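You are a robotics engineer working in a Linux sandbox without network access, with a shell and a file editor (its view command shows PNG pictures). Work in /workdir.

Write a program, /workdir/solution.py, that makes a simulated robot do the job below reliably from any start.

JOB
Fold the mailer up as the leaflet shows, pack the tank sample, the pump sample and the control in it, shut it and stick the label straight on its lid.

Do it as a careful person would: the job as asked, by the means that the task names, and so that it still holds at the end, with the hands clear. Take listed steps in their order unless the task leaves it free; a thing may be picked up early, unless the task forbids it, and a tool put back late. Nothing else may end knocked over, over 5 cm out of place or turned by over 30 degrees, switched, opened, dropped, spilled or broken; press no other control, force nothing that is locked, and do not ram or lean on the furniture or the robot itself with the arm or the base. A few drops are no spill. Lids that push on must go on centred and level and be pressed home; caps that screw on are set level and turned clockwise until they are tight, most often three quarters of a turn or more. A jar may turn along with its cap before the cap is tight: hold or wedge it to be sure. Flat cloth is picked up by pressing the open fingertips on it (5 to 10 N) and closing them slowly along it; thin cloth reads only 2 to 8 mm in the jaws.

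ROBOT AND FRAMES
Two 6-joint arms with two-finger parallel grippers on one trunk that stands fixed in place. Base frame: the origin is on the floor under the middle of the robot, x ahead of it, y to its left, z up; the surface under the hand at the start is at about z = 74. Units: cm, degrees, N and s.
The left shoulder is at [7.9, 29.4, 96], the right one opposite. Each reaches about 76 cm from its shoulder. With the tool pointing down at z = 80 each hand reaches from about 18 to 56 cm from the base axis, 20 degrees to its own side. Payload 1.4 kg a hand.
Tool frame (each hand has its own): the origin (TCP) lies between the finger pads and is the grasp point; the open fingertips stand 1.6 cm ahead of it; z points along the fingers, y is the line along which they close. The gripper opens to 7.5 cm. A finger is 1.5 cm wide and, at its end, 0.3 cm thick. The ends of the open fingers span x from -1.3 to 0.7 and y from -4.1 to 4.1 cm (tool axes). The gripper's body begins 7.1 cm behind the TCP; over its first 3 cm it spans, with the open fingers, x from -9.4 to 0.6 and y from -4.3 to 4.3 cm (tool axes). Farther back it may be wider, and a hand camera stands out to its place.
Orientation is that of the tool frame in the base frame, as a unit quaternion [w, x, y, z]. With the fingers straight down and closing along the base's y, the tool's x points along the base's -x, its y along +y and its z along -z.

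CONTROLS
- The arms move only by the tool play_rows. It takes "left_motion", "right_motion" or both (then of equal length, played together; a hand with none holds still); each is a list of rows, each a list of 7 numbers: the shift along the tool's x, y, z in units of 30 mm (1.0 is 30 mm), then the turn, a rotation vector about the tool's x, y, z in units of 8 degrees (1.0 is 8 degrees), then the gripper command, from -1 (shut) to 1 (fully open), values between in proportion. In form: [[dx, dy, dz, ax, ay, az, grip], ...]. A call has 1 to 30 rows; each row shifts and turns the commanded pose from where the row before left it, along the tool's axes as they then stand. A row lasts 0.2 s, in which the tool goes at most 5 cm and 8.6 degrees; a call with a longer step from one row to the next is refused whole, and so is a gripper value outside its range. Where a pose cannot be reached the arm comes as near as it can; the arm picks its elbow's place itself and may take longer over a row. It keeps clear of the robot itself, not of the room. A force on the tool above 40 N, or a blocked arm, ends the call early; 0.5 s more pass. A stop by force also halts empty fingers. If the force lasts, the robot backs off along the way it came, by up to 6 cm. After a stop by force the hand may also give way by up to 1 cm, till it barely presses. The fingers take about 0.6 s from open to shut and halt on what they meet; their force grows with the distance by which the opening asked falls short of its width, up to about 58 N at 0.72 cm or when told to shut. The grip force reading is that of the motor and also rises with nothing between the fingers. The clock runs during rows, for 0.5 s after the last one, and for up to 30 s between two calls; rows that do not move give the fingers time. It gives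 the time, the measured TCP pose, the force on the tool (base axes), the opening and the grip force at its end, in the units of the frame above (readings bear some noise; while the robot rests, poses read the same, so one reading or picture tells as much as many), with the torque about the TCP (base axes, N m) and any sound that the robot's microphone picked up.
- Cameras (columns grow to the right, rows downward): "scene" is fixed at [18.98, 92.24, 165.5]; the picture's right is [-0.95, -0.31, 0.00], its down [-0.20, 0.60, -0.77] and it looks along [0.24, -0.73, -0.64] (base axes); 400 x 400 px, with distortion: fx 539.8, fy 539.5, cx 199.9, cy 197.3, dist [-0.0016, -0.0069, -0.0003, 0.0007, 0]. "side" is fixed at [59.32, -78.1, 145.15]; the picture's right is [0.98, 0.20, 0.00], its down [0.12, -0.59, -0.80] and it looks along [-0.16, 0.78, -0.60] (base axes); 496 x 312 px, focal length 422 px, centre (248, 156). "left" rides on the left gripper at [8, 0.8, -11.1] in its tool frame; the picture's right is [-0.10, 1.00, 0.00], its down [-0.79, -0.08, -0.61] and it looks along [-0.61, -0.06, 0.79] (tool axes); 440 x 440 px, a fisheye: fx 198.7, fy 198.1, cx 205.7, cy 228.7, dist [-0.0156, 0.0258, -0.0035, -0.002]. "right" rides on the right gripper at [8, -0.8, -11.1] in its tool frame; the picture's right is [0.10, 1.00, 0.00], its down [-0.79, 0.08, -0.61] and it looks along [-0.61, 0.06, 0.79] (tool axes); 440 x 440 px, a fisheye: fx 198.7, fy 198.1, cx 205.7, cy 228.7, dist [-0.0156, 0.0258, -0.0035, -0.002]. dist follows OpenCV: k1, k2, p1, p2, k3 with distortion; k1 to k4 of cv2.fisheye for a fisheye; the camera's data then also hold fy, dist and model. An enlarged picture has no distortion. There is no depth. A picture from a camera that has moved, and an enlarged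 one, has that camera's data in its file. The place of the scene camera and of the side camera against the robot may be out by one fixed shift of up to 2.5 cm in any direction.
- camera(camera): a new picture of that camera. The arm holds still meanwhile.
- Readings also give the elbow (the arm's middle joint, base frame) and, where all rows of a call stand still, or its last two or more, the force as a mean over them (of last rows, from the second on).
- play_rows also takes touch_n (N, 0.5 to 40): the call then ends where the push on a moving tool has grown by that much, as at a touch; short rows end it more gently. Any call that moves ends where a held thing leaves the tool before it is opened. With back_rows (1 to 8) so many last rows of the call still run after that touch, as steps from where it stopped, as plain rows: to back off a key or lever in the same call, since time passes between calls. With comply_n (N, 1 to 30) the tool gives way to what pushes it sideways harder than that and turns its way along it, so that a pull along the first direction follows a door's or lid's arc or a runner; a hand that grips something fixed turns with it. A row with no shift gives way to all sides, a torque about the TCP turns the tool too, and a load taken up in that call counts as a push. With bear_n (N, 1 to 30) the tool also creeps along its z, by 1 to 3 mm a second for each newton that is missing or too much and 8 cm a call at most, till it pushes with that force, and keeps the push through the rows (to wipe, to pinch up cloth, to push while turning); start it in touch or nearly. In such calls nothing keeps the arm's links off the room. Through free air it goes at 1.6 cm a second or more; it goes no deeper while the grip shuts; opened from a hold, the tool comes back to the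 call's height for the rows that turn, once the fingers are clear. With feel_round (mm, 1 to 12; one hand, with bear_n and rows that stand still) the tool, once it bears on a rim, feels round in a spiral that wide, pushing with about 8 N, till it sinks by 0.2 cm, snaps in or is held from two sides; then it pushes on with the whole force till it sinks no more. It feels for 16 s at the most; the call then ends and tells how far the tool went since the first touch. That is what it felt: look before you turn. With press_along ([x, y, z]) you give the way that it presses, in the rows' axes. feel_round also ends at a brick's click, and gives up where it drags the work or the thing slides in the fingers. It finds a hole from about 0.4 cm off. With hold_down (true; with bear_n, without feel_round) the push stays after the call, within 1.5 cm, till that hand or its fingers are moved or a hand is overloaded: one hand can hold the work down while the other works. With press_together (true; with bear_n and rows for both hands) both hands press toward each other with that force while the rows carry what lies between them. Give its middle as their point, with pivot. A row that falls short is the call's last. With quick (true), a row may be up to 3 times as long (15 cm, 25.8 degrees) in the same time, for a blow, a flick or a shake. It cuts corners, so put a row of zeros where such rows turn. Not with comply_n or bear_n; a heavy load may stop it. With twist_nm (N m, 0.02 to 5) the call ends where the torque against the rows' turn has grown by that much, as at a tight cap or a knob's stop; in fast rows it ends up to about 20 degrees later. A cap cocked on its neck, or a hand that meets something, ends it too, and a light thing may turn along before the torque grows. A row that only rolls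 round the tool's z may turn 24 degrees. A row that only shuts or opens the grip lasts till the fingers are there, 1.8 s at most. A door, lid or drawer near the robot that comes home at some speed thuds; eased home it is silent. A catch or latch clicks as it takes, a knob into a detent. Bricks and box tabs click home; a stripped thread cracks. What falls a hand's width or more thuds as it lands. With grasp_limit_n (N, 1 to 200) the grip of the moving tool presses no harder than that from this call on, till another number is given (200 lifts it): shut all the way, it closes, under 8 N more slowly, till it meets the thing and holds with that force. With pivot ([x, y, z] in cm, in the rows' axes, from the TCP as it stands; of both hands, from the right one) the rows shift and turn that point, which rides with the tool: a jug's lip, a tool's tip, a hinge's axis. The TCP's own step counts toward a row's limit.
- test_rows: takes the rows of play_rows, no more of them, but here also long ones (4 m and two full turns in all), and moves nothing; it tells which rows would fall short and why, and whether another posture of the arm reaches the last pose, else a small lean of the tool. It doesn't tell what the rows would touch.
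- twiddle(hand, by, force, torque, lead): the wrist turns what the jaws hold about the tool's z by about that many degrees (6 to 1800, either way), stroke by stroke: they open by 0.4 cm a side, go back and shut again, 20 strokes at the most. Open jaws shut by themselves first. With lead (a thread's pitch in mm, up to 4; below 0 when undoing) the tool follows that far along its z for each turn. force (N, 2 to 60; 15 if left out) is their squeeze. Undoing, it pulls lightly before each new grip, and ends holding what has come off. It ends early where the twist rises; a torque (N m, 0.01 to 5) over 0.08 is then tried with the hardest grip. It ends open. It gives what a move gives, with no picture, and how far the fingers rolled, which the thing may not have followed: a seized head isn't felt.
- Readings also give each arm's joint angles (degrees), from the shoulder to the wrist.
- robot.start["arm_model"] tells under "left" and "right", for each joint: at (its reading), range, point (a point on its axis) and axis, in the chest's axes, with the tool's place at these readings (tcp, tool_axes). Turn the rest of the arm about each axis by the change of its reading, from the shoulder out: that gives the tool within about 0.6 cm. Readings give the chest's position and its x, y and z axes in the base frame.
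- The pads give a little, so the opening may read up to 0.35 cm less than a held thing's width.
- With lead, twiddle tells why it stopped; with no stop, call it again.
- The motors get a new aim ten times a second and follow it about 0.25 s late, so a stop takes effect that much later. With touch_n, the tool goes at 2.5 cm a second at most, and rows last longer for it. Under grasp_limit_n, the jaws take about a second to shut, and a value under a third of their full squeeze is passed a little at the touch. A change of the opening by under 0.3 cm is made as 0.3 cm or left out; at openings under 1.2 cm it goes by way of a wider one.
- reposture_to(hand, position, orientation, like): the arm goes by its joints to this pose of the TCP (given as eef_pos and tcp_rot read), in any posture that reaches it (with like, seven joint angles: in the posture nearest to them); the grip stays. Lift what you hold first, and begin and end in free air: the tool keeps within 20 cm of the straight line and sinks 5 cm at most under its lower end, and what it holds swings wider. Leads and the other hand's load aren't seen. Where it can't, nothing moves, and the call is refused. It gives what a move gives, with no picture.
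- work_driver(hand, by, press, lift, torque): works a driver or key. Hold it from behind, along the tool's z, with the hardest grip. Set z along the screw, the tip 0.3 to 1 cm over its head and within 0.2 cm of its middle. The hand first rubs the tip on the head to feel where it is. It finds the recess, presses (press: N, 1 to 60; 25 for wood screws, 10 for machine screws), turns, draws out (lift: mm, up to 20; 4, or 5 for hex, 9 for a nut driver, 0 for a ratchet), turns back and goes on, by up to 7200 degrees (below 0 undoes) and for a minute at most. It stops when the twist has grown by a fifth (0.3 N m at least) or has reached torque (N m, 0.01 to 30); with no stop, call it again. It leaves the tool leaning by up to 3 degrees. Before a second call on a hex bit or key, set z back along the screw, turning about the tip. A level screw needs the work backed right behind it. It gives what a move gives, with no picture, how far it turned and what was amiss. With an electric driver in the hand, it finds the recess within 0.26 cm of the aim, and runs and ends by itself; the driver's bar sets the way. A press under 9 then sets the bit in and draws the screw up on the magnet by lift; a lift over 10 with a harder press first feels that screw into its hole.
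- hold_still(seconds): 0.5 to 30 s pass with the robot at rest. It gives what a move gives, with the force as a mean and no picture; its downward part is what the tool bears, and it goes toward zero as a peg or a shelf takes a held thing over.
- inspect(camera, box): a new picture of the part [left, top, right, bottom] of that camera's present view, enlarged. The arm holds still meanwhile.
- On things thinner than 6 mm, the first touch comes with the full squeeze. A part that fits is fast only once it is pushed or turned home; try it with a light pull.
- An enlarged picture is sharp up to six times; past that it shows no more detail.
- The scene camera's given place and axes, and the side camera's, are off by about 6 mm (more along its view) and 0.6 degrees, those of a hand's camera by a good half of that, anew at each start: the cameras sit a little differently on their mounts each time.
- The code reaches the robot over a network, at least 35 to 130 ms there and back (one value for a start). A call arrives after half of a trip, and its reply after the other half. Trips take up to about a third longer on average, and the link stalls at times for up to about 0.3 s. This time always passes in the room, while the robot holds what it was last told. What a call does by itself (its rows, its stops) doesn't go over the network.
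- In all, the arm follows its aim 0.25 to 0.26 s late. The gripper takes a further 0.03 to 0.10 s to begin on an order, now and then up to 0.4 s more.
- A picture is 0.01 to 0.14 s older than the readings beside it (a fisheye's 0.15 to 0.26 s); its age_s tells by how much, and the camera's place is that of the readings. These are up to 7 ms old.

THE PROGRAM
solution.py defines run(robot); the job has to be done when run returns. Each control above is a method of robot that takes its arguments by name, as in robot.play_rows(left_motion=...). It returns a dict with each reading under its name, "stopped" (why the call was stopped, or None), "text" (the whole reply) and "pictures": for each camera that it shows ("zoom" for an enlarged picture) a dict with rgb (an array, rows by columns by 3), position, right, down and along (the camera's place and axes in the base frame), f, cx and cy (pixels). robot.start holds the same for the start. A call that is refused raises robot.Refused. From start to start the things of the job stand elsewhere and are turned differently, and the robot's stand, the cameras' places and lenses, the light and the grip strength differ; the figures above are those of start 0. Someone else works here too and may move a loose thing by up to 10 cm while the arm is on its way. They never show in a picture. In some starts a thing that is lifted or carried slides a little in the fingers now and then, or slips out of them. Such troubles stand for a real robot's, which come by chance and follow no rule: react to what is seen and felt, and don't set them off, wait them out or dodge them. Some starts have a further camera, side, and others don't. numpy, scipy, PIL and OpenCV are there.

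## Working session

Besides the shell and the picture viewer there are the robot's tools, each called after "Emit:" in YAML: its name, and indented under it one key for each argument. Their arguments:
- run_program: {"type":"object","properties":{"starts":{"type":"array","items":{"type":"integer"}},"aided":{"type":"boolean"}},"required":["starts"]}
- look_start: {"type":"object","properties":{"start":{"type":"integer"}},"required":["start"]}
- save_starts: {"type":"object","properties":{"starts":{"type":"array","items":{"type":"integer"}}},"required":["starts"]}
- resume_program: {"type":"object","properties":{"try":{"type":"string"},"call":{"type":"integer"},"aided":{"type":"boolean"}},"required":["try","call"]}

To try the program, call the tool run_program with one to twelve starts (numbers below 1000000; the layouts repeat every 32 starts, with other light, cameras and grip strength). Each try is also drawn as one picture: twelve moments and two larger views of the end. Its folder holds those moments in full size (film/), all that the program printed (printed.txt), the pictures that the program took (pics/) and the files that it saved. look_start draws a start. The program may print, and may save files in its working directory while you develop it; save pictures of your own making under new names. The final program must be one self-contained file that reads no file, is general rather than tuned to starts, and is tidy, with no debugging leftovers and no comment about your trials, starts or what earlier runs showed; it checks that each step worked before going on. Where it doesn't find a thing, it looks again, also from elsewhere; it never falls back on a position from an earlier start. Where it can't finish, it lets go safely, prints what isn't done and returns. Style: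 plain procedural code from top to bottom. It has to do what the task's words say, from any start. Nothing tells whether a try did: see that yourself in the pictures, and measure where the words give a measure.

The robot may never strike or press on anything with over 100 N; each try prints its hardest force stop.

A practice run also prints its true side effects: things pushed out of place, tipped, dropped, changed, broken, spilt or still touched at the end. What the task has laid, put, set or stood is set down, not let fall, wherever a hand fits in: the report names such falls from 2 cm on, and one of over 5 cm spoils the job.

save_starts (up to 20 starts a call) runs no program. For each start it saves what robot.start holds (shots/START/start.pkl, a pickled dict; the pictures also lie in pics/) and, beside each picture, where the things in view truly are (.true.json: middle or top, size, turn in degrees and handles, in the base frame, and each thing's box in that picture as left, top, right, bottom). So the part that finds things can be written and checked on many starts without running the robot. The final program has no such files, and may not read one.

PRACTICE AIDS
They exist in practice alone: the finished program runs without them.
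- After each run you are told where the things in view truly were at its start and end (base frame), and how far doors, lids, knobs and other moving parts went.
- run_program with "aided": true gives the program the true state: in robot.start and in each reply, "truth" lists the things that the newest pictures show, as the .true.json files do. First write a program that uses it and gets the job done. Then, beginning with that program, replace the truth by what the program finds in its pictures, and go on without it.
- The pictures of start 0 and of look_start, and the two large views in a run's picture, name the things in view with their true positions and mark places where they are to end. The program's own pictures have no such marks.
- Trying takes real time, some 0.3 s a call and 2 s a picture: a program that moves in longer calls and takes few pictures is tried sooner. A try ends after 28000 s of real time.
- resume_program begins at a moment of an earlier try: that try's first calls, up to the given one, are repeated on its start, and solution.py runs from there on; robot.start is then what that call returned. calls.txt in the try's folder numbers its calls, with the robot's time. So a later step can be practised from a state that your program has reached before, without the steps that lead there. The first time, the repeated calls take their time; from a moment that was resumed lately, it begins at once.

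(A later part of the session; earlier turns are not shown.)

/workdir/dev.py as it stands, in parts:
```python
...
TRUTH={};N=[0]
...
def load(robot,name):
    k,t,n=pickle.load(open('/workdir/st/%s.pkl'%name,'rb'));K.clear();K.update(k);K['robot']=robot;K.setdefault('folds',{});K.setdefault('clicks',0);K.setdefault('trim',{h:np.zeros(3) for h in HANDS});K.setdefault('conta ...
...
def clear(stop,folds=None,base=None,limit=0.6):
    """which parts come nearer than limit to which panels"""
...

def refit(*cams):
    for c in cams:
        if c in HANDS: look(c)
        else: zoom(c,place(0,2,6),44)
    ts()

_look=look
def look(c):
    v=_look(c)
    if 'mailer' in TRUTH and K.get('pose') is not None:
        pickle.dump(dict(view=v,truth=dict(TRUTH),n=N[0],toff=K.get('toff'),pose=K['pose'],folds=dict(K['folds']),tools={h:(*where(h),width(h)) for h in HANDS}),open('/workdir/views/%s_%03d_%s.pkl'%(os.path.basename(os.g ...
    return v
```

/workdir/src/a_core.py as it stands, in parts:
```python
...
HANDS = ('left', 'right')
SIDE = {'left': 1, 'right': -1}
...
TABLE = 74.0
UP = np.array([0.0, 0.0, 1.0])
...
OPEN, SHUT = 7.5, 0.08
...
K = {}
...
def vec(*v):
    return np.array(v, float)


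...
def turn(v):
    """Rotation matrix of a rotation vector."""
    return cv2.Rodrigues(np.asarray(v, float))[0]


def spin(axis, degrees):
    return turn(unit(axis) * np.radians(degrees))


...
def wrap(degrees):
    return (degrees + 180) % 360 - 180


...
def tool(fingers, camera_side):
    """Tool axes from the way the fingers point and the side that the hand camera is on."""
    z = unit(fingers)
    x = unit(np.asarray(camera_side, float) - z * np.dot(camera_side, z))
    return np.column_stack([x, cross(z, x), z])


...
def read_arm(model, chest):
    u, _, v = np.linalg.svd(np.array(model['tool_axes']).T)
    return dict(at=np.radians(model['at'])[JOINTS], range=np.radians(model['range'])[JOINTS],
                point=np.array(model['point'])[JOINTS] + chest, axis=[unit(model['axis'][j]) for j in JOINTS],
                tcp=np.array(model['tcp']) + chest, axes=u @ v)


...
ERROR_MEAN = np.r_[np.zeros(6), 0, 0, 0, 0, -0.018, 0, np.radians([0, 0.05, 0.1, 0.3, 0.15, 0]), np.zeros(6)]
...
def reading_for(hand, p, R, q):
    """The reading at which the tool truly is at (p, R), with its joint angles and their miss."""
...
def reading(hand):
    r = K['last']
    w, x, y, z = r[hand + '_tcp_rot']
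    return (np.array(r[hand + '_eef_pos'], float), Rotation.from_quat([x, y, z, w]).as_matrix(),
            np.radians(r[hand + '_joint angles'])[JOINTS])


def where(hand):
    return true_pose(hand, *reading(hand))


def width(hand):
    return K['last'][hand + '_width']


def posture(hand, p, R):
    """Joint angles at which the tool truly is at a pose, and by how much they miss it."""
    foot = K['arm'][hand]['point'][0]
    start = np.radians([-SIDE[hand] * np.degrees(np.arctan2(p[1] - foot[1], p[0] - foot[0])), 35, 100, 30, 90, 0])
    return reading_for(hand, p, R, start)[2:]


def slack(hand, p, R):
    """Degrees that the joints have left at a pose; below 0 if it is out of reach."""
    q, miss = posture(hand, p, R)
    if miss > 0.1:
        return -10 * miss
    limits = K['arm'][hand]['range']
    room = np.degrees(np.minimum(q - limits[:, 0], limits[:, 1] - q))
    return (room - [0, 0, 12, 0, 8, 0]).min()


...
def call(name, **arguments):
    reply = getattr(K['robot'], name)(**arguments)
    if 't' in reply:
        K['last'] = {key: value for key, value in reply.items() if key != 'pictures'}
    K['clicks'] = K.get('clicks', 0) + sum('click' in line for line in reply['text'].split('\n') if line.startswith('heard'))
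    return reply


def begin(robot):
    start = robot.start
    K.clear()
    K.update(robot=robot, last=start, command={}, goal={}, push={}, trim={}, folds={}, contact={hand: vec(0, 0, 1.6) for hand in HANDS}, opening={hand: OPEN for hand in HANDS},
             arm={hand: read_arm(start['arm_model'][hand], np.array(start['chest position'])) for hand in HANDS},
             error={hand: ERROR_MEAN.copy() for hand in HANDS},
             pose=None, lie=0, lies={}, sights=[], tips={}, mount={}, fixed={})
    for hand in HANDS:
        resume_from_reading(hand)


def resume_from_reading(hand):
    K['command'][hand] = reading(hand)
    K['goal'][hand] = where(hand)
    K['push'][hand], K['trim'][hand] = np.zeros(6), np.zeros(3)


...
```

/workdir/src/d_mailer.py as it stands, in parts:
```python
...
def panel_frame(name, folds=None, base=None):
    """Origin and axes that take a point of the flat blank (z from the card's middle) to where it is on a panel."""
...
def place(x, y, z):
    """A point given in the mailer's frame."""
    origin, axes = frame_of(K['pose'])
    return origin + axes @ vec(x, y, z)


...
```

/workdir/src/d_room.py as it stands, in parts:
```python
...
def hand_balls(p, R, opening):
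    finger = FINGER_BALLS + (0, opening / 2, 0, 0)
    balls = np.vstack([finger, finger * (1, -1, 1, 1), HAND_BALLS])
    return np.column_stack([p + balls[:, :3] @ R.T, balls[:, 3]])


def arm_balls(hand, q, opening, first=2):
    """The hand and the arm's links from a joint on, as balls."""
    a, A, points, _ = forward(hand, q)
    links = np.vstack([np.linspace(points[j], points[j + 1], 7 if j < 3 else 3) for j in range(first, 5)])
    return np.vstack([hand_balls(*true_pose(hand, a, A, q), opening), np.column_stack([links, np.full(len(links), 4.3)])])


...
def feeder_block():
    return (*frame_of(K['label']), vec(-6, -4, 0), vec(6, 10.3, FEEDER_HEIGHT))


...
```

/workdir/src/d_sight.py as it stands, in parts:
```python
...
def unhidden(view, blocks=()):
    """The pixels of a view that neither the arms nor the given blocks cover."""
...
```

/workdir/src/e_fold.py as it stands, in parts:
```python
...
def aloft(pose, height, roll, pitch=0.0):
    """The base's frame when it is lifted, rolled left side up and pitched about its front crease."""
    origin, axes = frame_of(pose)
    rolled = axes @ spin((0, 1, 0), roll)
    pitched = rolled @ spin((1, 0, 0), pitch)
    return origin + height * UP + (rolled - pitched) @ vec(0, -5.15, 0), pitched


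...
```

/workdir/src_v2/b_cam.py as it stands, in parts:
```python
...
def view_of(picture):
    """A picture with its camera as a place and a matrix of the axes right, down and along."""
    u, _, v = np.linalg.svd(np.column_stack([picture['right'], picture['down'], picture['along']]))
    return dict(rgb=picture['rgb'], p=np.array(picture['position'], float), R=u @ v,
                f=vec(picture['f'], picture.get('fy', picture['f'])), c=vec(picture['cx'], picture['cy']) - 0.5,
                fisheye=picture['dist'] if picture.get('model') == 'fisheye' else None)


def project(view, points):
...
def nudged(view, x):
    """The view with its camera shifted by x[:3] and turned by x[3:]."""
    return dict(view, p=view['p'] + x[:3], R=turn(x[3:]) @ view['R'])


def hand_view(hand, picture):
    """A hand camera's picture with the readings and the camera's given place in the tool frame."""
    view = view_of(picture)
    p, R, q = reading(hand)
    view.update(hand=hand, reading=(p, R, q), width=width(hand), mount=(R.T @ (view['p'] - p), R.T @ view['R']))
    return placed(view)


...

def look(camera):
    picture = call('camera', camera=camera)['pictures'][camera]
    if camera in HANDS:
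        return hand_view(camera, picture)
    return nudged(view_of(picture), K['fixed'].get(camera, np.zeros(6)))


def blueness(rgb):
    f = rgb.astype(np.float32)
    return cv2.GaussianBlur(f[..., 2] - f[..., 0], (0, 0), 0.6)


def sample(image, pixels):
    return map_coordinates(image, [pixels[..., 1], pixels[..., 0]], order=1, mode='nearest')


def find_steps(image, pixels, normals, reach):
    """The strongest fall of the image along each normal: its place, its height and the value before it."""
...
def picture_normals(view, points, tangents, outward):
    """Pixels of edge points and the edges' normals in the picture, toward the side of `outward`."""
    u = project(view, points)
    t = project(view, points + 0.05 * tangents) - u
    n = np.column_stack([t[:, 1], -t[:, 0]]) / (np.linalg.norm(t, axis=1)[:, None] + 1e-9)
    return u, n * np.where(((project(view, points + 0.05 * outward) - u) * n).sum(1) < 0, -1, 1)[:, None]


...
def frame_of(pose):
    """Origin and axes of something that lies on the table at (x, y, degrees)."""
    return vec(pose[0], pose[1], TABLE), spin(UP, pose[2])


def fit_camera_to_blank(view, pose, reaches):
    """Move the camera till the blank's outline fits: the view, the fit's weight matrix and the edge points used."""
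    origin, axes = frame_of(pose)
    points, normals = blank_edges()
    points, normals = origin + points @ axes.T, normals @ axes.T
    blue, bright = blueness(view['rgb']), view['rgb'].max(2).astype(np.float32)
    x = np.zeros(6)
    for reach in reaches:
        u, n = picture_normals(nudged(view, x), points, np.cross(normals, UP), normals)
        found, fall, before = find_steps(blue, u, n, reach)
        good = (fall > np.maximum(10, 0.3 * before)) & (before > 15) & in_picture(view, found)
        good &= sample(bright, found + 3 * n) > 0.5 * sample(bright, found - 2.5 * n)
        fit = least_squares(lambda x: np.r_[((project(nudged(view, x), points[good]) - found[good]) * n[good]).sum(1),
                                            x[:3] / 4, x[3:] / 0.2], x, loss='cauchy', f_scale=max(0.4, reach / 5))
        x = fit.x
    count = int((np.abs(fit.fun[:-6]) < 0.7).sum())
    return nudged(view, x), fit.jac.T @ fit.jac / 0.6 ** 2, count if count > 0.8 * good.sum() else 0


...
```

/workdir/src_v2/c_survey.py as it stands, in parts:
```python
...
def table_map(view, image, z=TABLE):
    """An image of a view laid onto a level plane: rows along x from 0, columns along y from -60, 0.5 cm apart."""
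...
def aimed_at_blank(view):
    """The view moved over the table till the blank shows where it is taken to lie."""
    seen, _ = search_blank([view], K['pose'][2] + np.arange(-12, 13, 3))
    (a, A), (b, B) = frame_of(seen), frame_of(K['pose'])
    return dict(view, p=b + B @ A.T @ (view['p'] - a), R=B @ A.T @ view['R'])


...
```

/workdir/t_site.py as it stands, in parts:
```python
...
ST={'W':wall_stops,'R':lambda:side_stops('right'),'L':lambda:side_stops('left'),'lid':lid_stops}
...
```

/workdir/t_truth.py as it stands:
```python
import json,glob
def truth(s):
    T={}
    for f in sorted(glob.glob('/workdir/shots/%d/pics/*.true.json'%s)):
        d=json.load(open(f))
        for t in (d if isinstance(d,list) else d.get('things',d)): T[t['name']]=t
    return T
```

```bash
cd /workdir; python - <<'E'
import re
s=open('src/a_core.py').read()
old=s[s.index('def posture('):s.index('def slack(')]
new='''def posture(hand, p, R):
    """Joint angles at which the tool truly is at a pose, and by how much they miss it."""
    foot, best = K['arm'][hand]['point'][0], (None, np.inf)
    wrist = p + R @ vec(-4.4, 0, -24) - foot
    for pitch, roll in ((90, 0), (45, 60), (45, -60)):
        start = np.radians([-SIDE[hand] * np.degrees(np.arctan2(wrist[1], wrist[0])), 35, 100, 30, pitch, roll])
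        if best[1] > 5:
            best = min(best, reading_for(hand, p, R, start)[2:], key=lambda found: found[1])
    return best


'''
open('src/a_core.py','w').write(s.replace(old,new))
E
cat > t_site2.py <<'E'
from t_site import *
def panel_balls(base,folds,names=PANELS):
    P=[]
    for n in names:
        o,M=panel_frame(n,folds,base);P.append(o+COARSE_RIMS[n]@M.T)
    P=np.vstack(P);return np.column_stack([P,np.full(len(P),0.2)])
def mail(n):
    site=K['pose']
    if n=='W': return np.vstack([panel_balls(aloft(site+(x,0,yaw),h,r),{'front':f,'back':b}) for x,yaw,f,b,r,h in((-3,31,68,0,0,0.5),(-3,31,68,0,26,6.6),(-1,10,75,50,10,2.6),(0,0,75,80,0,0))])
    if n=='R': return panel_balls(frame_of(site),{'front':85,'back':88})
    return panel_balls(frame_of(site),{'front':85,'back':88,'right outer':90,'right top':90,'right inner':90,**({'left outer':90,'left top':90,'left inner':90} if n=='lid' else {})})
D={}
for n,f in ST.items():
    D[n]=[]
    for yaw in (-110,-100,-90,-80,-70,-60):
        for x in (38,40,42):
            for y in range(-8,21,2):
                K['pose']=vec(x,y,yaw);s=f();v=[];B=[]
                for h,a in s:
                    v.append(slack(h,*a[:2]))
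                    if v[-1]<0:break
                    B.append(hand_balls(*a))
                if min(v)>=0: D[n].append((K['pose'],min(v),np.vstack(B),mail(n)))
pickle.dump(D,open('sites.pkl','wb'))
E
time python t_site2.py; cat > t_site3.py <<'E'
from t_site import *
D=pickle.load(open('sites.pkl','rb'))
for s in range(32):
    t=truth(s)['label'];K['label']=vec(*t['centre'][:2],t['yaw']);fb=[feeder_block()];row=[]
    for n in D:
        best=max(((min(sl,10,4*min(gap(B,fb),gap(M,fb)))-0.03*abs(p[2]+90)-0.05*abs(p[1])-0.3*abs(p[0]-40),p,sl,gap(B,fb),gap(M,fb)) for p,sl,B,M in D[n]),key=lambda b:b[0])
        row.append('%s %-14s s%2.0f h%4.1f m%4.1f'%(n,best[1],*best[2:]))
    print('%2d'%s,'|'.join(row))
E
python t_site3.py
```

```text
 0 W [40 0 -90]     s13 h10.0 m 4.7|R [40 2 -80]     s14 h 2.5 m 5.1|L [40 -2 -90]    s11 h11.6 m 8.8|lid [40 0 -90]     s12 h 5.0 m10.4
 1 W [40 0 -90]     s13 h13.7 m12.6|R [40 0 -80]     s15 h 2.6 m12.3|L [40 -2 -90]    s11 h19.2 m17.4|lid [40 0 -90]     s12 h10.6 m19.4
 2 W [40 2 -90]     s13 h 6.8 m 3.8|R [40 10 -90]    s 9 h 3.5 m10.7|L [40 -2 -90]    s11 h 9.3 m 6.4|lid [40 0 -90]     s12 h 5.0 m 8.3
 3 W [40 0 -90]     s13 h12.3 m 4.8|R [40 4 -80]     s12 h 2.8 m 7.5|L [40 -2 -90]    s11 h12.9 m10.2|lid [40 0 -90]     s12 h 4.9 m11.2
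 4 W [40 0 -90]     s13 h17.2 m11.2|R [40 0 -80]     s15 h 5.0 m11.0|L [40 -2 -90]    s11 h18.2 m15.8|lid [40 0 -90]     s12 h 6.5 m17.1
 5 W [38 4 -90]     s13 h13.3 m 2.6|R [40 16 -80]    s 9 h 3.4 m 8.4|L [40 -2 -90]    s11 h 9.2 m 6.8|lid [40 0 -90]     s12 h 4.9 m 6.8
 6 W [40 4 -90]     s13 h 8.4 m 3.7|R [38 6 -80]     s10 h 2.5 m 5.5|L [40 -2 -90]    s11 h 8.5 m 5.0|lid [40 0 -90]     s12 h 4.9 m 6.5
 7 W [40 0 -90]     s13 h10.2 m 9.0|R [40 6 -80]     s10 h 2.5 m13.0|L [40 -2 -90]    s11 h15.8 m13.5|lid [40 0 -90]     s12 h 5.8 m15.1
 8 W [40 0 -90]     s13 h20.2 m19.8|R [40 0 -80]     s15 h 5.2 m19.2|L [40 -2 -90]    s11 h26.2 m24.5|lid [40 0 -90]     s12 h14.2 m26.3
 9 W [40 6 -90]     s10 h 4.6 m 3.9|R [38 16 -80]    s 9 h 1.9 m13.5|L [40 -2 -90]    s11 h 7.0 m 3.3|lid [40 0 -90]     s12 h 4.9 m 5.0
10 W [40 0 -90]     s13 h15.4 m15.3|R [40 0 -80]     s15 h 2.9 m15.7|L [40 -2 -90]    s11 h22.1 m20.7|lid [40 0 -90]     s12 h13.0 m22.6
11 W [40 0 -90]     s13 h18.3 m 8.5|R [40 4 -80]     s12 h 3.8 m11.7|L [40 -2 -90]    s11 h16.9 m14.5|lid [40 0 -90]     s12 h 5.8 m15.3
12 W [40 0 -90]     s13 h13.1 m11.1|R [40 0 -80]     s15 h 3.7 m10.3|L [40 -2 -90]    s11 h17.7 m15.7|lid [40 0 -90]     s12 h 7.4 m17.5
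13 W [40 0 -90]     s13 h15.3 m10.6|R [40 0 -80]     s15 h 4.9 m 9.5|L [40 -2 -90]    s11 h17.1 m14.7|lid [40 0 -90]     s12 h 6.5 m16.1
14 W [40 6 -90]     s10 h 3.8 m 4.9|R [38 16 -80]    s 9 h 2.4 m15.5|L [40 -2 -90]    s11 h 7.0 m 4.4|lid [40 0 -90]     s12 h 5.2 m 6.4
15 W [40 0 -90]     s13 h 3.3 m 5.1|R [38 10 -70]    s12 h 2.5 m15.2|L [40 -2 -90]    s11 h12.1 m10.6|lid [40 0 -90]     s12 h 6.3 m12.6
16 W [40 0 -90]     s13 h13.5 m 5.4|R [40 6 -80]     s10 h 4.0 m 9.3|L [40 -2 -90]    s11 h13.9 m11.4|lid [40 0 -90]     s12 h 4.9 m12.1
17 W [40 0 -90]     s13 h 4.2 m 6.5|R [38 6 -70]     s17 h 3.2 m12.4|L [40 -2 -90]    s11 h12.7 m12.2|lid [40 0 -90]     s12 h 9.6 m14.2
18 W [40 12 -80]    s10 h 5.0 m 5.7|R [40 12 -90]    s 6 h 2.6 m 5.6|L [40 0 -100]    s15 h 7.6 m 4.3|lid [40 2 -90]     s12 h 4.7 m 3.3
19 W [40 12 -80]    s10 h 4.8 m 6.2|R [42 18 -80]    s 6 h 0.5 m12.0|L [40 2 -100]    s14 h 6.6 m 3.7|lid [40 0 -90]     s12 h 4.9 m 3.0
20 W [40 0 -90]     s13 h22.0 m14.0|R [40 0 -80]     s15 h 5.7 m15.3|L [40 -2 -90]    s11 h21.8 m19.6|lid [40 0 -90]     s12 h 8.6 m20.6
21 W [40 12 -80]    s10 h 6.0 m 7.6|R [40 18 -80]    s 4 h 0.7 m13.5|L [40 0 -100]    s15 h 6.5 m 2.9|lid [40 0 -90]     s12 h 4.4 m 3.0
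22 W [40 6 -90]     s10 h 2.9 m 3.4|R [38 10 -90]    s 9 h 2.2 m 7.5|L [40 -2 -90]    s11 h 5.7 m 3.1|lid [40 0 -90]     s12 h 4.9 m 5.1
23 W [40 12 -80]    s10 h 3.8 m 5.3|R [40 18 -90]    s 0 h 0.2 m11.5|L [40 2 -100]    s14 h 5.8 m 2.5|lid [40 2 -90]     s12 h 4.8 m 3.1
24 W [40 12 -80]    s10 h 6.6 m 4.4|R [38 16 -80]    s 9 h 2.0 m 8.7|L [40 -2 -90]    s11 h 6.9 m 2.8|lid [40 0 -90]     s12 h 4.1 m 3.9
25 W [40 4 -90]     s13 h 4.1 m 3.1|R [38 16 -80]    s 9 h 2.5 m15.7|L [40 -2 -90]    s11 h 7.4 m 4.8|lid [40 0 -90]     s12 h 5.2 m 6.8
26 W [40 0 -90]     s13 h 5.4 m 5.9|R [38 10 -70]    s12 h 2.7 m16.3|L [40 -2 -90]    s11 h13.1 m11.0|lid [40 0 -90]     s12 h 5.4 m12.9
27 W [40 6 -80]     s10 h 3.5 m 3.9|R [40 16 -80]    s 9 h 2.3 m13.5|L [40 -2 -90]    s11 h 4.4 m 2.8|lid [40 0 -90]     s12 h 6.0 m 4.8
28 W [40 4 -90]     s13 h 2.6 m 4.1|R [40 16 -80]    s 9 h 2.7 m16.3|L [40 -2 -90]    s11 h 7.6 m 5.6|lid [40 0 -90]     s12 h 4.9 m 7.6
29 W [40 0 -90]     s13 h 8.2 m 9.1|R [38 6 -80]     s10 h 2.7 m15.5|L [40 -2 -90]    s11 h16.2 m14.4|lid [40 0 -90]     s12 h 7.5 m16.3
30 W [40 0 -90]     s13 h17.2 m 3.7|R [38 10 -70]    s12 h 3.9 m 8.4|L [40 -2 -90]    s11 h14.0 m11.8|lid [40 0 -90]     s12 h 5.3 m11.8
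31 W [40 0 -90]     s13 h16.7 m 2.7|R [40 -6 -80]    s13 h 2.8 m10.1|L [40 -2 -90]    s11 h14.4 m12.2|lid [40 0 -90]     s12 h 6.4 m12.5
real	0m29.852s
user	0m29.406s
sys	0m0.105s
```

```bash
cd /workdir; cat > t_turn.py <<'E'
from t_site import *
def grip(side,lean,base,x=5,fold=60):
    origin, axes = panel_frame('front', {'front': fold}, base)
    return origin + axes @ vec(x, -8.75, 0), axes @ tool((-sin(lean), cos(lean), 0), (side, 0, 0))
for s in range(32):
    t=truth(s)['mailer'];P=vec(*t['centre'][:2],t['yaw']);K['pose']=P
    out=[]
    std=slack('right',*grip(1,20,frame_of(P)))
    if std>5: print(s,P,'std',round(std));continue
    for h in HANDS:
      for side in(1,-1):
        for lean in(-20,0,20):
          if slack(h,*grip(side,lean,frame_of(P),0+4*np.sign(lean)+2))<4: continue
          for rnd in (0,1):
            d=wrap(-80-P[2]); d=d if rnd==0 else d-360*np.sign(d)
            if abs(d)>230: continue
            last=None;ms=99
            for f in np.linspace(0,1,11)[1:]:
                Q=P+np.r_[(vec(40,3)-P[:2])*min(1,2*f),d*f];sl=slack(h,*grip(side,lean,aloft(Q,9,0),4*np.sign(lean)+2))
                if sl<3:break
                last=Q;ms=min(ms,sl)
            if last is not None and abs(wrap(last[2]+80))<30: out.append('%s%+d l%d %+.0f→%.0f(%.0f)'%(h[0],side,lean,d,wrap(last[2]),ms))
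    print(s,P,'std',round(std),out)
E
python t_turn.py
```

```text
0 [38.9 -0.7 -102] std 28
1 [50.8 -9.8 74] std 0 []
2 [37.7 -2.3 -110] std 29
3 [51.6 11.6 130] std -6 []
4 [48 -4.9 -124] std 49
5 [35.8 17.1 -102] std 55
6 [40.6 0.7 -109] std 38
7 [37.3 1.8 -120] std 48
8 [48.1 -8.4 123] std -1 []
9 [44.3 2.7 -104] std 45
10 [35.7 -7.1 -107] std 14
11 [44 -2.6 -81] std 25
12 [43.2 3.9 -119] std 53
13 [47.1 -5.6 -121] std 43
14 [51.2 4.2 103] std -5 []
15 [45.7 1.9 137] std -4 []
16 [44 -3.1 -113] std 37
17 [33 -4.3 -74] std 2 ['l-1 l-20 -6→-80(36)', 'l-1 l0 -6→-80(29)', 'r+1 l-20 -6→-80(27)', 'r+1 l0 -6→-80(32)']
18 [38.6 3.6 -80] std 26
19 [41.7 11.8 -86] std 52
20 [47.4 6.3 -83] std 48
21 [48.2 7.9 140] std -6 []
22 [32.1 0.4 -104] std 26
23 [38.3 16 -86] std 59
24 [37.2 8.5 -88] std 39
25 [37 -4.3 -31] std 0 ['l-1 l-20 -49→-80(27)', 'r+1 l-20 -49→-80(22)', 'r+1 l0 -49→-80(14)', 'r-1 l-20 -49→-56(8)', 'r-1 l0 -49→-70(6)', 'r-1 l20 -49→-80(8)']
26 [47.8 8.7 -168] std -6 ['l+1 l-20 +88→-98(7)']
27 [44.8 -5.5 -36] std 0 ['l-1 l-20 -44→-80(30)', 'r+1 l-20 -44→-80(27)', 'r-1 l-20 -44→-58(4)', 'r-1 l0 -44→-71(4)', 'r-1 l20 -44→-80(8)']
28 [36.2 2.5 -56] std 20
29 [39.6 -6.9 -90] std 11
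30 [47.2 8.8 -73] std 51
31 [46.7 11 -82] std 57
```

```bash
cd /workdir; cat > t_col.py <<'E'
from dev import *
from t_truth import truth
rows={n:[] for n in('tank sample','pump sample','control','label','feeder','table')};tiles=[]
for s in range(32):
    st_=pickle.load(open(f'shots/{s}/start.pkl','rb'))
    class R_: start=st_
    begin(R_);T=truth(s);K['pose']=vec(*T['mailer']['centre'][:2],T['mailer']['yaw'])
    for c in ('scene','side'):
        if c not in st_['pictures']:continue
        v=view_of(st_['pictures'][c]);f,w,n=fit_camera_to_blank(aimed_at_blank(v),K['pose'],(6,3,2))
        if n<60: continue
        d=json.load(open(f'shots/{s}/pics/000_{c}.true.json'));d=d if isinstance(d,list) else d['things'];seen={t['name'] for t in d if 'box' in t}
        g=cv2.GaussianBlur(f['rgb'].astype(np.float32),(0,0),1)
        col=lambda P:np.array([sample(g[...,k],project(f,P))[0] for k in range(3)])
        for n in rows:
            if n in seen and n!='label':
                rows[n].append(col(vec(*T[n]['centre'][:2],77.4)))
                if c=='scene' and n=='pump sample' and len(tiles)<12:
                    u=project(f,vec(*T[n]['centre']))[0]
                    tiles.append(cv2.resize(cv2.getRectSubPix(f['rgb'],(40,40),tuple(u)),(160,160),interpolation=cv2.INTER_CUBIC))
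        if 'label' in seen:
            o,M=frame_of((*T['label']['centre'][:2],T['label']['yaw']))
            rows['label'].append(col(o+M@vec(2,0,7.5)));rows['feeder'].append(col(o+M@vec(0,7,7.5)))
        rows['table'].append(col(place(17,-9,0)))
for n,r in rows.items():
    r=np.array(r);c=r/r.sum(1,keepdims=True)
    print(n,len(r),'sum',np.percentile(r.sum(1),(5,25,50,75,95)),'\n  r',np.percentile(c[:,0],(5,25,50,75,95)),'g',np.percentile(c[:,1],(5,25,50,75,95)),'b',np.percentile(c[:,2],(5,25,50,75,95)))
cv2.imwrite('v/a.png',np.vstack([np.hstack(tiles[:6]),np.hstack(tiles[6:12])])[...,::-1])
E
python t_col.py; ls runs/106_start29/pics | head -30; python -c "
import json;print({k:v for k,v in json.load(open('runs/106_start29/pics/'+sorted(__import__('os').listdir('runs/106_start29/pics'))[-2])).items()})"
```

```text
tank sample 61 sum [267.64 396.59 452.27 482.43 557.81] 
  r [0.43 0.47 0.48 0.5 0.52] g [0.37 0.38 0.39 0.4 0.41] b [0.09 0.1 0.12 0.15 0.19]
pump sample 61 sum [234.98 259.5 285.53 329.5 402.07] 
  r [0.54 0.59 0.64 0.67 0.69] g [0.18 0.18 0.2 0.21 0.24] b [0.14 0.14 0.16 0.19 0.22]
control 61 sum [112.89 227.99 252.23 280.91 366.75] 
  r [0.23 0.24 0.25 0.27 0.33] g [0.36 0.45 0.47 0.48 0.49] b [0.26 0.27 0.28 0.29 0.3]
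label 60 sum [150.18 678.33 721.74 742.32 758.72] 
  r [0.33 0.33 0.34 0.34 0.36] g [0.33 0.33 0.33 0.34 0.34] b [0.31 0.32 0.33 0.33 0.34]
feeder 60 sum [108.02 220.46 240.04 273.85 304.38] 
  r [0.32 0.33 0.34 0.34 0.37] g [0.33 0.33 0.33 0.33 0.34] b [0.3 0.33 0.33 0.34 0.35]
table 64 sum [134.95 290.56 400.39 473.38 557.92] 
  r [0.33 0.34 0.35 0.36 0.43] g [0.33 0.34 0.34 0.34 0.35] b [0.23 0.3 0.32 0.32 0.33]
409_zoom.json
409_zoom.png
412_right.json
412_right.png
415_right.json
415_right.png
416_zoom.json
416_zoom.png
417_zoom.json
417_zoom.png
419_zoom.json
419_zoom.png
420_zoom.json
420_zoom.png
422_zoom.json
422_zoom.png
423_zoom.json
423_zoom.png
425_zoom.json
425_zoom.png
426_zoom.json
426_zoom.png
428_zoom.json
428_zoom.png
429_zoom.json
429_zoom.png
430_right.json
430_right.png
{'position': [36.42, -44.86, 101.43], 'right': [-0.5453, -0.2745, -0.7921], 'down': [-0.646, 0.7397, 0.1885], 'along': [0.5341, 0.6145, -0.5806], 'f': 198.7, 'cx': 205.7, 'cy': 228.7, 'fy': 198.1, 'dist': [-0.0156, 0.0258, -0.0035, -0.002], 'model': 'fisheye', 'age_s': 0.189}
```

View /workdir/v/a.png

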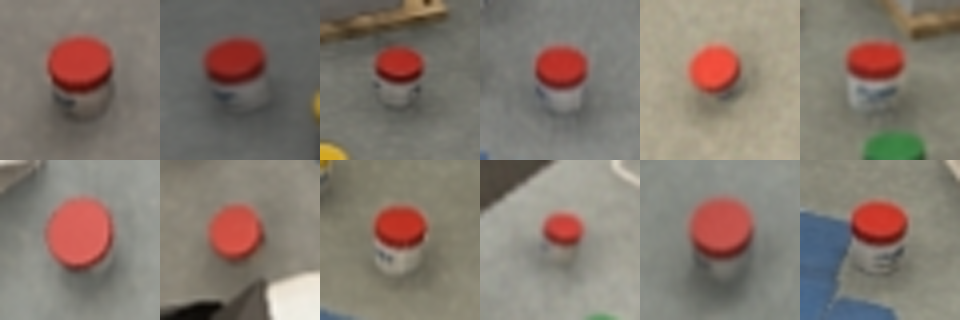

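```bash
cd /workdir; python - <<'E'
s=open('src/b_cam.py').read()
old=s[s.index('def look(camera):'):s.index('def blueness(')]
new='''def look(camera, at=None, size=46.0):
    """A new view. A fixed camera's view can be enlarged to so many cm round a point."""
    if camera in HANDS:
        view = hand_view(camera, call('camera', camera=camera)['pictures'][camera])
    else:
        whole, box = nudged(K['cameras'][camera], K['fixed'][camera]), (0, 0, 0, 0)
        if at is not None:
            u, half = project(whole, at)[0], size / 2 * whole['f'][0] / np.linalg.norm(at - whole['p'])
            box = np.clip(np.r_[u - half, u + half], 0, np.tile(whole['rgb'].shape[1::-1], 2)).astype(int).tolist()
        if min(box[2] - box[0], box[3] - box[1]) > 20:
            picture = call('inspect', camera=camera, box=box)['pictures']['zoom']
        else:
            picture = call('camera', camera=camera)['pictures'][camera]
        view = nudged(view_of(picture), K['fixed'][camera])
    return with_arms(view)


def with_arms(view):
    return dict(view, arms=np.vstack([arm_balls(hand, reading(hand)[2], width(hand), 1) for hand in HANDS]))


def fixed_views(at=None, size=46.0):
    return [look(camera, at, size) for camera in K['cameras']]


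'''
s=s.replace(old,new)
s=s.replace("def fit_camera_to_blank(view, pose, reaches):","def fit_camera_to_blank(view, pose, reaches, tilt=0.2):")
s=s.replace("x[:3] / 4, x[3:] / 0.2], x, loss","x[:3] / 4, x[3:] / tilt], x, loss")
open('src/b_cam.py','w').write(s)
s=open('src/a_core.py').read()
old=s[s.index('def begin(robot):'):s.index('def resume_from_reading')]
new='''def begin(robot):
    start = robot.start
    cameras = {name: view_of(picture) for name, picture in start['pictures'].items() if name not in HANDS}
    K.clear()
    K.update(robot=robot, last=start, clicks=0, command={}, goal={}, push={}, trim={},
             contact={hand: vec(0, 0, 1.6) for hand in HANDS}, opening={hand: OPEN for hand in HANDS},
             arm={hand: read_arm(start['arm_model'][hand], np.array(start['chest position'])) for hand in HANDS},
             error={hand: ERROR_MEAN.copy() for hand in HANDS}, lie=0, lies={}, sights=[], tips={}, mount={},
             cameras=cameras, fixed={name: np.zeros(6) for name in cameras}, pose=None, folds={}, jars={}, label=None)
    for hand in HANDS:
        resume_from_reading(hand)


'''
s=s.replace(old,new).replace("K['clicks'] = K.get('clicks', 0) + sum(","K['clicks'] += sum(")
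open('src/a_core.py','w').write(s)
E
cat > src/d_things.py <<'E'


# ---------------------------------------------------------------- seeing the jars and the label

JARS = ('tank sample', 'pump sample', 'control')
CAP = JAR_HEIGHT - 0.45
LABEL_HALF = vec(3.0, 4.0)


def cap_colour(rgb, name):
    """How much each pixel has the colour of a jar's cap (yellow, red or green), from 0 to 1."""
    f = cv2.GaussianBlur(rgb.astype(np.float32), (0, 0), 0.7)
    r, g, b = np.moveaxis(f / (f.sum(2, keepdims=True) + 15), 2, 0)
    strength = (np.minimum(g - b, 0.55 - 2.5 * (r - g)) / 0.25, (r - np.maximum(g, b)) / 0.36, (g - np.maximum(r, b)) / 0.15)
    return np.clip(strength[JARS.index(name)], 0, 1)


def best_place(views, images, z, shape, near=None, radius=0.0):
    """Where on a level a shape fits the views' images best: the place, and the mean fit in the views that show it."""
    fits, shares = [], []
    for view, image in zip(views, images):
        seen = table_map(view, view['open'], z)
        shares.append(np.clip(cv2.filter2D(seen, -1, np.abs(shape) / np.abs(shape).sum()) * 3 - 1.8, 0, 1))
        fits.append(cv2.filter2D(table_map(view, image, z) * seen, -1, shape) * shares[-1])
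    fit = sum(fits) / (np.maximum(sum(shares), 1) + 0.25)
    x, y = np.mgrid[0:100:0.5, -60:70:0.5]
    fit[(x < 15) | (x > 85)] = -1
    if near is not None:
        fit[np.hypot(x - near[0], y - near[1]) > radius] = -1
    k = np.unravel_index(np.argmax(fit), fit.shape)
    return vec(x[k], y[k]), fit[k]


def uncovered(view):
    return dict(view, open=unhidden(view).astype(np.float32))


def find_jar(views, name, near=None, radius=0.0, foot=0.0):
    """Where a jar stands, with its foot so far over the table; None if the views do not show it."""
    views, z = [uncovered(view) for view in views], TABLE + foot + CAP
    images = [cap_colour(view['rgb'], name) for view in views]
    r = np.hypot(*np.mgrid[-4:4.1:0.5, -4:4.1:0.5])
    disc, ring = r < 1.6, (r > 2.6) & (r < 3.6)
    spot, fit = best_place(views, images, z, np.float32(disc / disc.sum() - 1.3 * ring / ring.sum()), near, radius)
    if fit < 0.42:
        return None
    offsets, middles = np.mgrid[-3.4:3.5:0.1, -3.4:3.5:0.1].reshape(2, -1).T, []
    offsets = offsets[np.linalg.norm(offsets, axis=1) < 3.4]
    for view, image in zip(views, images):
        u = project(view, np.column_stack([spot + offsets, np.full(len(offsets), z)]))
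        colour = sample(image, u)
        cap = colour > (np.percentile(colour, 90) + np.percentile(colour, 20)) / 2
        if np.percentile(colour, 90) > 0.5 and 800 < cap.sum() < 2200:
            whole = sample(view['open'], u[cap]).mean()
            middles.append((spot + offsets[cap].mean(0), (whole ** 8 + 0.01) / np.linalg.norm(view['p'] - vec(*spot, z)) ** 3))
    return np.average([m for m, _ in middles], 0, [w for _, w in middles]) if middles else spot


def whiteness(rgb):
    f = cv2.GaussianBlur(rgb.min(2).astype(np.float32), (0, 0), 0.6)
    return f / np.percentile(f, 99.5)


def search_label(views, near=None, radius=0.0):
    """The pose of the white label on its dark feeder; None if the views do not show it."""
    views = [uncovered(view) for view in views]
    images = [np.clip(whiteness(view['rgb']), 0.25, 1) for view in views]
    grid, best = np.mgrid[-11:11.1:0.5, -11:11.1:0.5].transpose(1, 2, 0), (None, 0.25)
    for yaw in range(-170, -9, 8):
        x, y = np.moveaxis(grid @ spin(UP, yaw)[:2, :2], 2, 0)
        white = (np.abs(x) < 2.7) & (np.abs(y) < 3.7)
        dark = (np.abs(x) < 5.4) & (y > -0.8) & (y < 9.3) & ((np.abs(x) > 3.5) | (y > 4.5))
        front = (np.abs(x) < 2.7) & (y < -4.5) & (y > -6)
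        shape = white / white.sum() - 1.15 * dark / dark.sum() - 0.2 * front / front.sum()
        spot, fit = best_place(views, images, TABLE + FEEDER_HEIGHT, np.float32(shape), near, radius)
        best = max(best, (np.r_[spot, yaw], fit), key=lambda found: found[1])
    return best[0]


def fit_label(views, origin, axes, spread):
    """Fit the label's frame to its edges, within a spread of shifts and turns along its own axes.

    Returns the frame and the share of the unhidden edge that was found."""
    edge = rim([(-3, -4), (3, -4), (3, 4), (-3, 4)], 0.25)
    edge = edge[(np.abs(edge[:, 0, :2]) < LABEL_HALF - 0.3).any(1)]
    views, spread, x = [dict(uncovered(view), white=whiteness(view['rgb'])) for view in views], np.array(spread, float), np.zeros(6)

    def frame_at(x):
        return origin + axes @ x[:3], axes @ turn(np.radians(x[3:]))

    def misfit(x, marks):
        p, A = frame_at(x)
        return np.concatenate([((project(view, p + local @ A.T) - found) * n).sum(1) * size / 0.15
                               for view, local, found, n, size in marks] + [x / spread * 0.5])

    for reach in (1.4, 0.8, 0.45, 0.25):
        (p, A), marks, shown = frame_at(x), [], 0
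        for view in views:
            size = np.linalg.norm(p - view['p']) / view['f'][0]
            u, n = picture_normals(view, p + edge[:, 0] @ A.T, edge[:, 1] @ A.T, edge[:, 2] @ A.T)
            bright = cv2.morphologyEx(view['white'], cv2.MORPH_CLOSE, np.ones((int(0.5 / size) + 1,) * 2))
            found, fall, before = find_steps(bright, u, n, float(max(2, round(reach / size))))
            free = sample(view['open'], u) > 0.5
            good = free & (fall > 0.07) & (before > 0.45)
            marks.append((view, edge[good, 0], found[good], n[good], size))
            shown += free.sum()
        fit = least_squares(misfit, x, args=(marks,), loss='cauchy', f_scale=max(0.7, reach / 0.4), x_scale=spread)
        x = fit.x
    return *frame_at(x), (np.abs(fit.fun[:-6]) < 1).sum() / max(shown, 40)


def find_label(views, near=None, radius=0.0):
    pose = search_label(views, near, radius)
    if pose is None:
        return None
    origin, axes = frame_of(pose)
    p, A, share = fit_label(views, origin + FEEDER_HEIGHT * UP, axes, (1, 1, 0.03, 0.1, 0.1, 8))
    return vec(p[0], p[1], np.degrees(np.arctan2(A[1, 0], A[0, 0]))) if share > 0.3 else None
E
python - <<'E'
import re
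s=open('/workdir/dev.py').read()
s=s[:s.index('def refit(*cams)')]+'''
_look=look
def look(c,at=None,size=46.0):
    v=_look(c,at,size)
    if 'mailer' in TRUTH and K.get('pose') is not None and K.get('keepviews',True) and os.path.basename(os.getcwd())!='workdir':
        pickle.dump(dict(view=v,truth=dict(TRUTH),n=N[0],toff=K.get('toff'),pose=K['pose'],folds=dict(K['folds']),jars=dict(K['jars']),label=K['label'],tools={h:(*where(h),width(h)) for h in HANDS}),open('/workdir/views/%s_%03d_%s.pkl'%(os.path.basename(os.getcwd())[:3],N[0],c),'wb'))
    return v
'''
open('/workdir/dev.py','w').write(s)
E
cat > t_things.py <<'E'
from dev import *
from t_truth import truth
import sys
for s in range(32):
    st_=pickle.load(open(f'shots/{s}/start.pkl','rb'))
    class R_: start=st_
    begin(R_);T=truth(s);K['pose']=vec(*T['mailer']['centre'][:2],T['mailer']['yaw']);V=[]
    for c in K['cameras']:
        f,w,n=fit_camera_to_blank(aimed_at_blank(K['cameras'][c]),K['pose'],(6,3,2),0.03)
        V.append(with_arms(f if n>40 else K['cameras'][c]))
    out=[];t0=time.time()
    for vs in (V[:1],V):
        for j in JARS:
            p=find_jar(vs,j);out.append('  - ' if p is None else '%4.1f'%np.linalg.norm(p-T[j]['centre'][:2]))
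        L=find_label(vs);out.append('    -     |' if L is None else '%4.1f %5.1f|'%(np.linalg.norm(L[:2]-T['label']['centre'][:2]),L[2]-T['label']['yaw']))
    print('%2d'%s,*out,'%.1f'%(time.time()-t0))
E
python t_things.py
```

```text
 0  0.0  0.1  0.2     -     |  0.1  0.1  0.1  0.2   0.2| 1.5
 1   -    -    -   0.1  -0.4|  0.1  0.0  0.0  0.2  -0.1| 1.5
 2  0.1  0.3  0.1  0.1   0.4|  0.1  0.1  0.0  0.1   0.4| 1.4
 3  0.2  0.1  0.2  0.1   0.1|  0.1  0.1  0.1  0.1   0.1| 1.4
 4   -   0.4  0.2  0.4  93.1|  0.1  0.3  0.2  0.4  -0.1| 1.5
 5  0.3  0.4  0.3  0.1   0.9|  0.2  0.3  0.2  0.1   0.9| 1.4
 6  0.0  0.2  0.1  0.6  -0.4|  0.0  0.2  0.1  0.6  -0.4| 1.2
 7  0.1  0.1  0.1  1.0 -92.8|  0.1  0.1  0.1  0.4   0.4| 1.3
 8  0.2  0.1   -   0.1  -0.7|  0.3  0.2   -   0.4  -0.8| 1.4
 9  0.1  0.1  0.1     -     |  0.1  0.2  0.1     -     | 1.3
10   -    -    -   0.4   1.0|  0.2  0.2  0.3  0.2   0.9| 1.4
11  0.5  0.2  0.3  1.9  97.5|  0.5  0.2  0.3  1.9  80.3| 1.4
12  0.2  0.2  0.1  0.2   0.4|  0.2  0.1  0.1  0.3   0.6| 1.4
13  0.1  0.2  0.2  0.3  -0.5|  0.1  0.2  0.2  0.4  -0.5| 1.5
14  0.0  0.0   -   0.3   0.1|  0.0  0.1  0.1  0.4  -0.1| 1.3
15  0.1  0.1   -      -     |  0.2  0.2  0.4  0.4  -1.6| 1.3
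16  0.2  0.1  0.1  0.1   1.0|  0.1  0.1  0.0  0.2   0.5| 1.2
17  7.3   -   0.2  0.2  -0.0|  0.3  0.2  0.2  0.1  -0.1| 1.3
18   -   0.1  0.1  0.4   0.8|  0.2  0.2  0.2  0.2   0.5| 1.2
19  0.3  0.3  0.3     -     |  0.3  0.3  0.3  0.4  -0.5| 1.2
20 31.5  0.2  0.4  0.2   0.6| 31.5  0.2  0.3  0.2   0.3| 1.4
21  0.3  0.3  0.2     -     |  0.2  0.3  0.2  1.1  -0.0| 1.4
22   -   0.4   -   0.1   0.5|  0.3  0.4  0.4  0.3   1.2| 1.4
23  0.2  0.2  0.2     -     |  0.2  0.2  0.3  0.3   0.6| 1.3
24  0.2  0.1  0.2  0.1   0.6|  0.2  0.2  0.2  0.2   0.5| 1.4
25  0.3  0.2  0.2 50.8  67.8|  0.3  0.2  0.1  0.1  -0.6| 1.4
26 18.1  0.2  0.1  0.3  -0.5| 18.1  0.2  0.1  1.1  -0.5| 1.4
27  0.2  0.1  0.1     -     |  0.1  0.1  0.1  0.6   0.1| 1.4
28  0.1  0.2  0.2  0.2  -0.1|  0.1  0.2  0.2  0.2  -0.3| 1.4
29   -    -    -   0.0   0.1|  0.1  0.1  0.1  0.1   0.2| 1.5
30  0.1  0.4  0.3  0.1   0.6|  0.2  0.3  0.2  1.1 -89.5| 1.5
31  0.1  0.1  0.2  0.2   0.5|  0.1  0.1  0.1  0.2   0.3| 1.6
```

```bash
cd /workdir; cat > t_x.py <<'E'
from dev import *
from t_truth import truth
tiles=[]
for s,what in ((0,'label'),(9,'label'),(11,'label'),(30,'label'),(26,'label'),(21,'label'),(20,'j'),(26,'j')):
    st_=pickle.load(open(f'shots/{s}/start.pkl','rb'))
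    class R_: start=st_
    begin(R_);T=truth(s);K['pose']=vec(*T['mailer']['centre'][:2],T['mailer']['yaw']);V=[]
    for c in K['cameras']:
        f,w,n=fit_camera_to_blank(aimed_at_blank(K['cameras'][c]),K['pose'],(6,3,2),0.03)
        V.append(with_arms(f if n>40 else K['cameras'][c]))
    P=vec(*T['label']['centre']) if what=='label' else vec(*find_jar(V,JARS[0]),77)
    print(s,P,search_label(V),T['label']['yaw'],T['tank sample']['centre'])
    col=[]
    for v in V:
        im=v['rgb'].copy();m=unhidden(v)==0;im[m]=im[m]*vec(0.6,1,0.6)
        col.append(cv2.resize(cv2.getRectSubPix(im,(110,110),tuple(np.clip(project(v,P)[0],0,390))),(220,220),interpolation=cv2.INTER_CUBIC))
    tiles.append(np.vstack(col))
cv2.imwrite('v/a.png',np.hstack(tiles)[...,::-1])
E
python t_x.py
```

```text
0 [55.5 -27.8 81.5] [55.5 -27.5 -90] -85.0 [42.1, 31.8, 75.7]
9 [43 -27.8 81.5] None -58.0 [34.1, 21.5, 75.7]
11 [63.8 -25.4 81.5] [65.5 -25 -10] -85.0 [68.1, 35.1, 75.7]
30 [61.9 -17 81.5] [63 -17 -154] -85.0 [47.7, 34.0, 75.7]
26 [47.7 -32.6 81.5] [47.5 -32.5 -66] -70.0 [47.5, 24.6, 75.7]
21 [40.7 -23.8 81.5] [40.5 -23.5 -74] -76.0 [47.3, 39.2, 75.7]
20 [70.8 26.37 77] [68.5 -29 -74] -77.0 [39.8, 32.2, 75.7]
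26 [65.54 23.05 77] [47.5 -32.5 -66] -70.0 [47.5, 24.6, 75.7]
```

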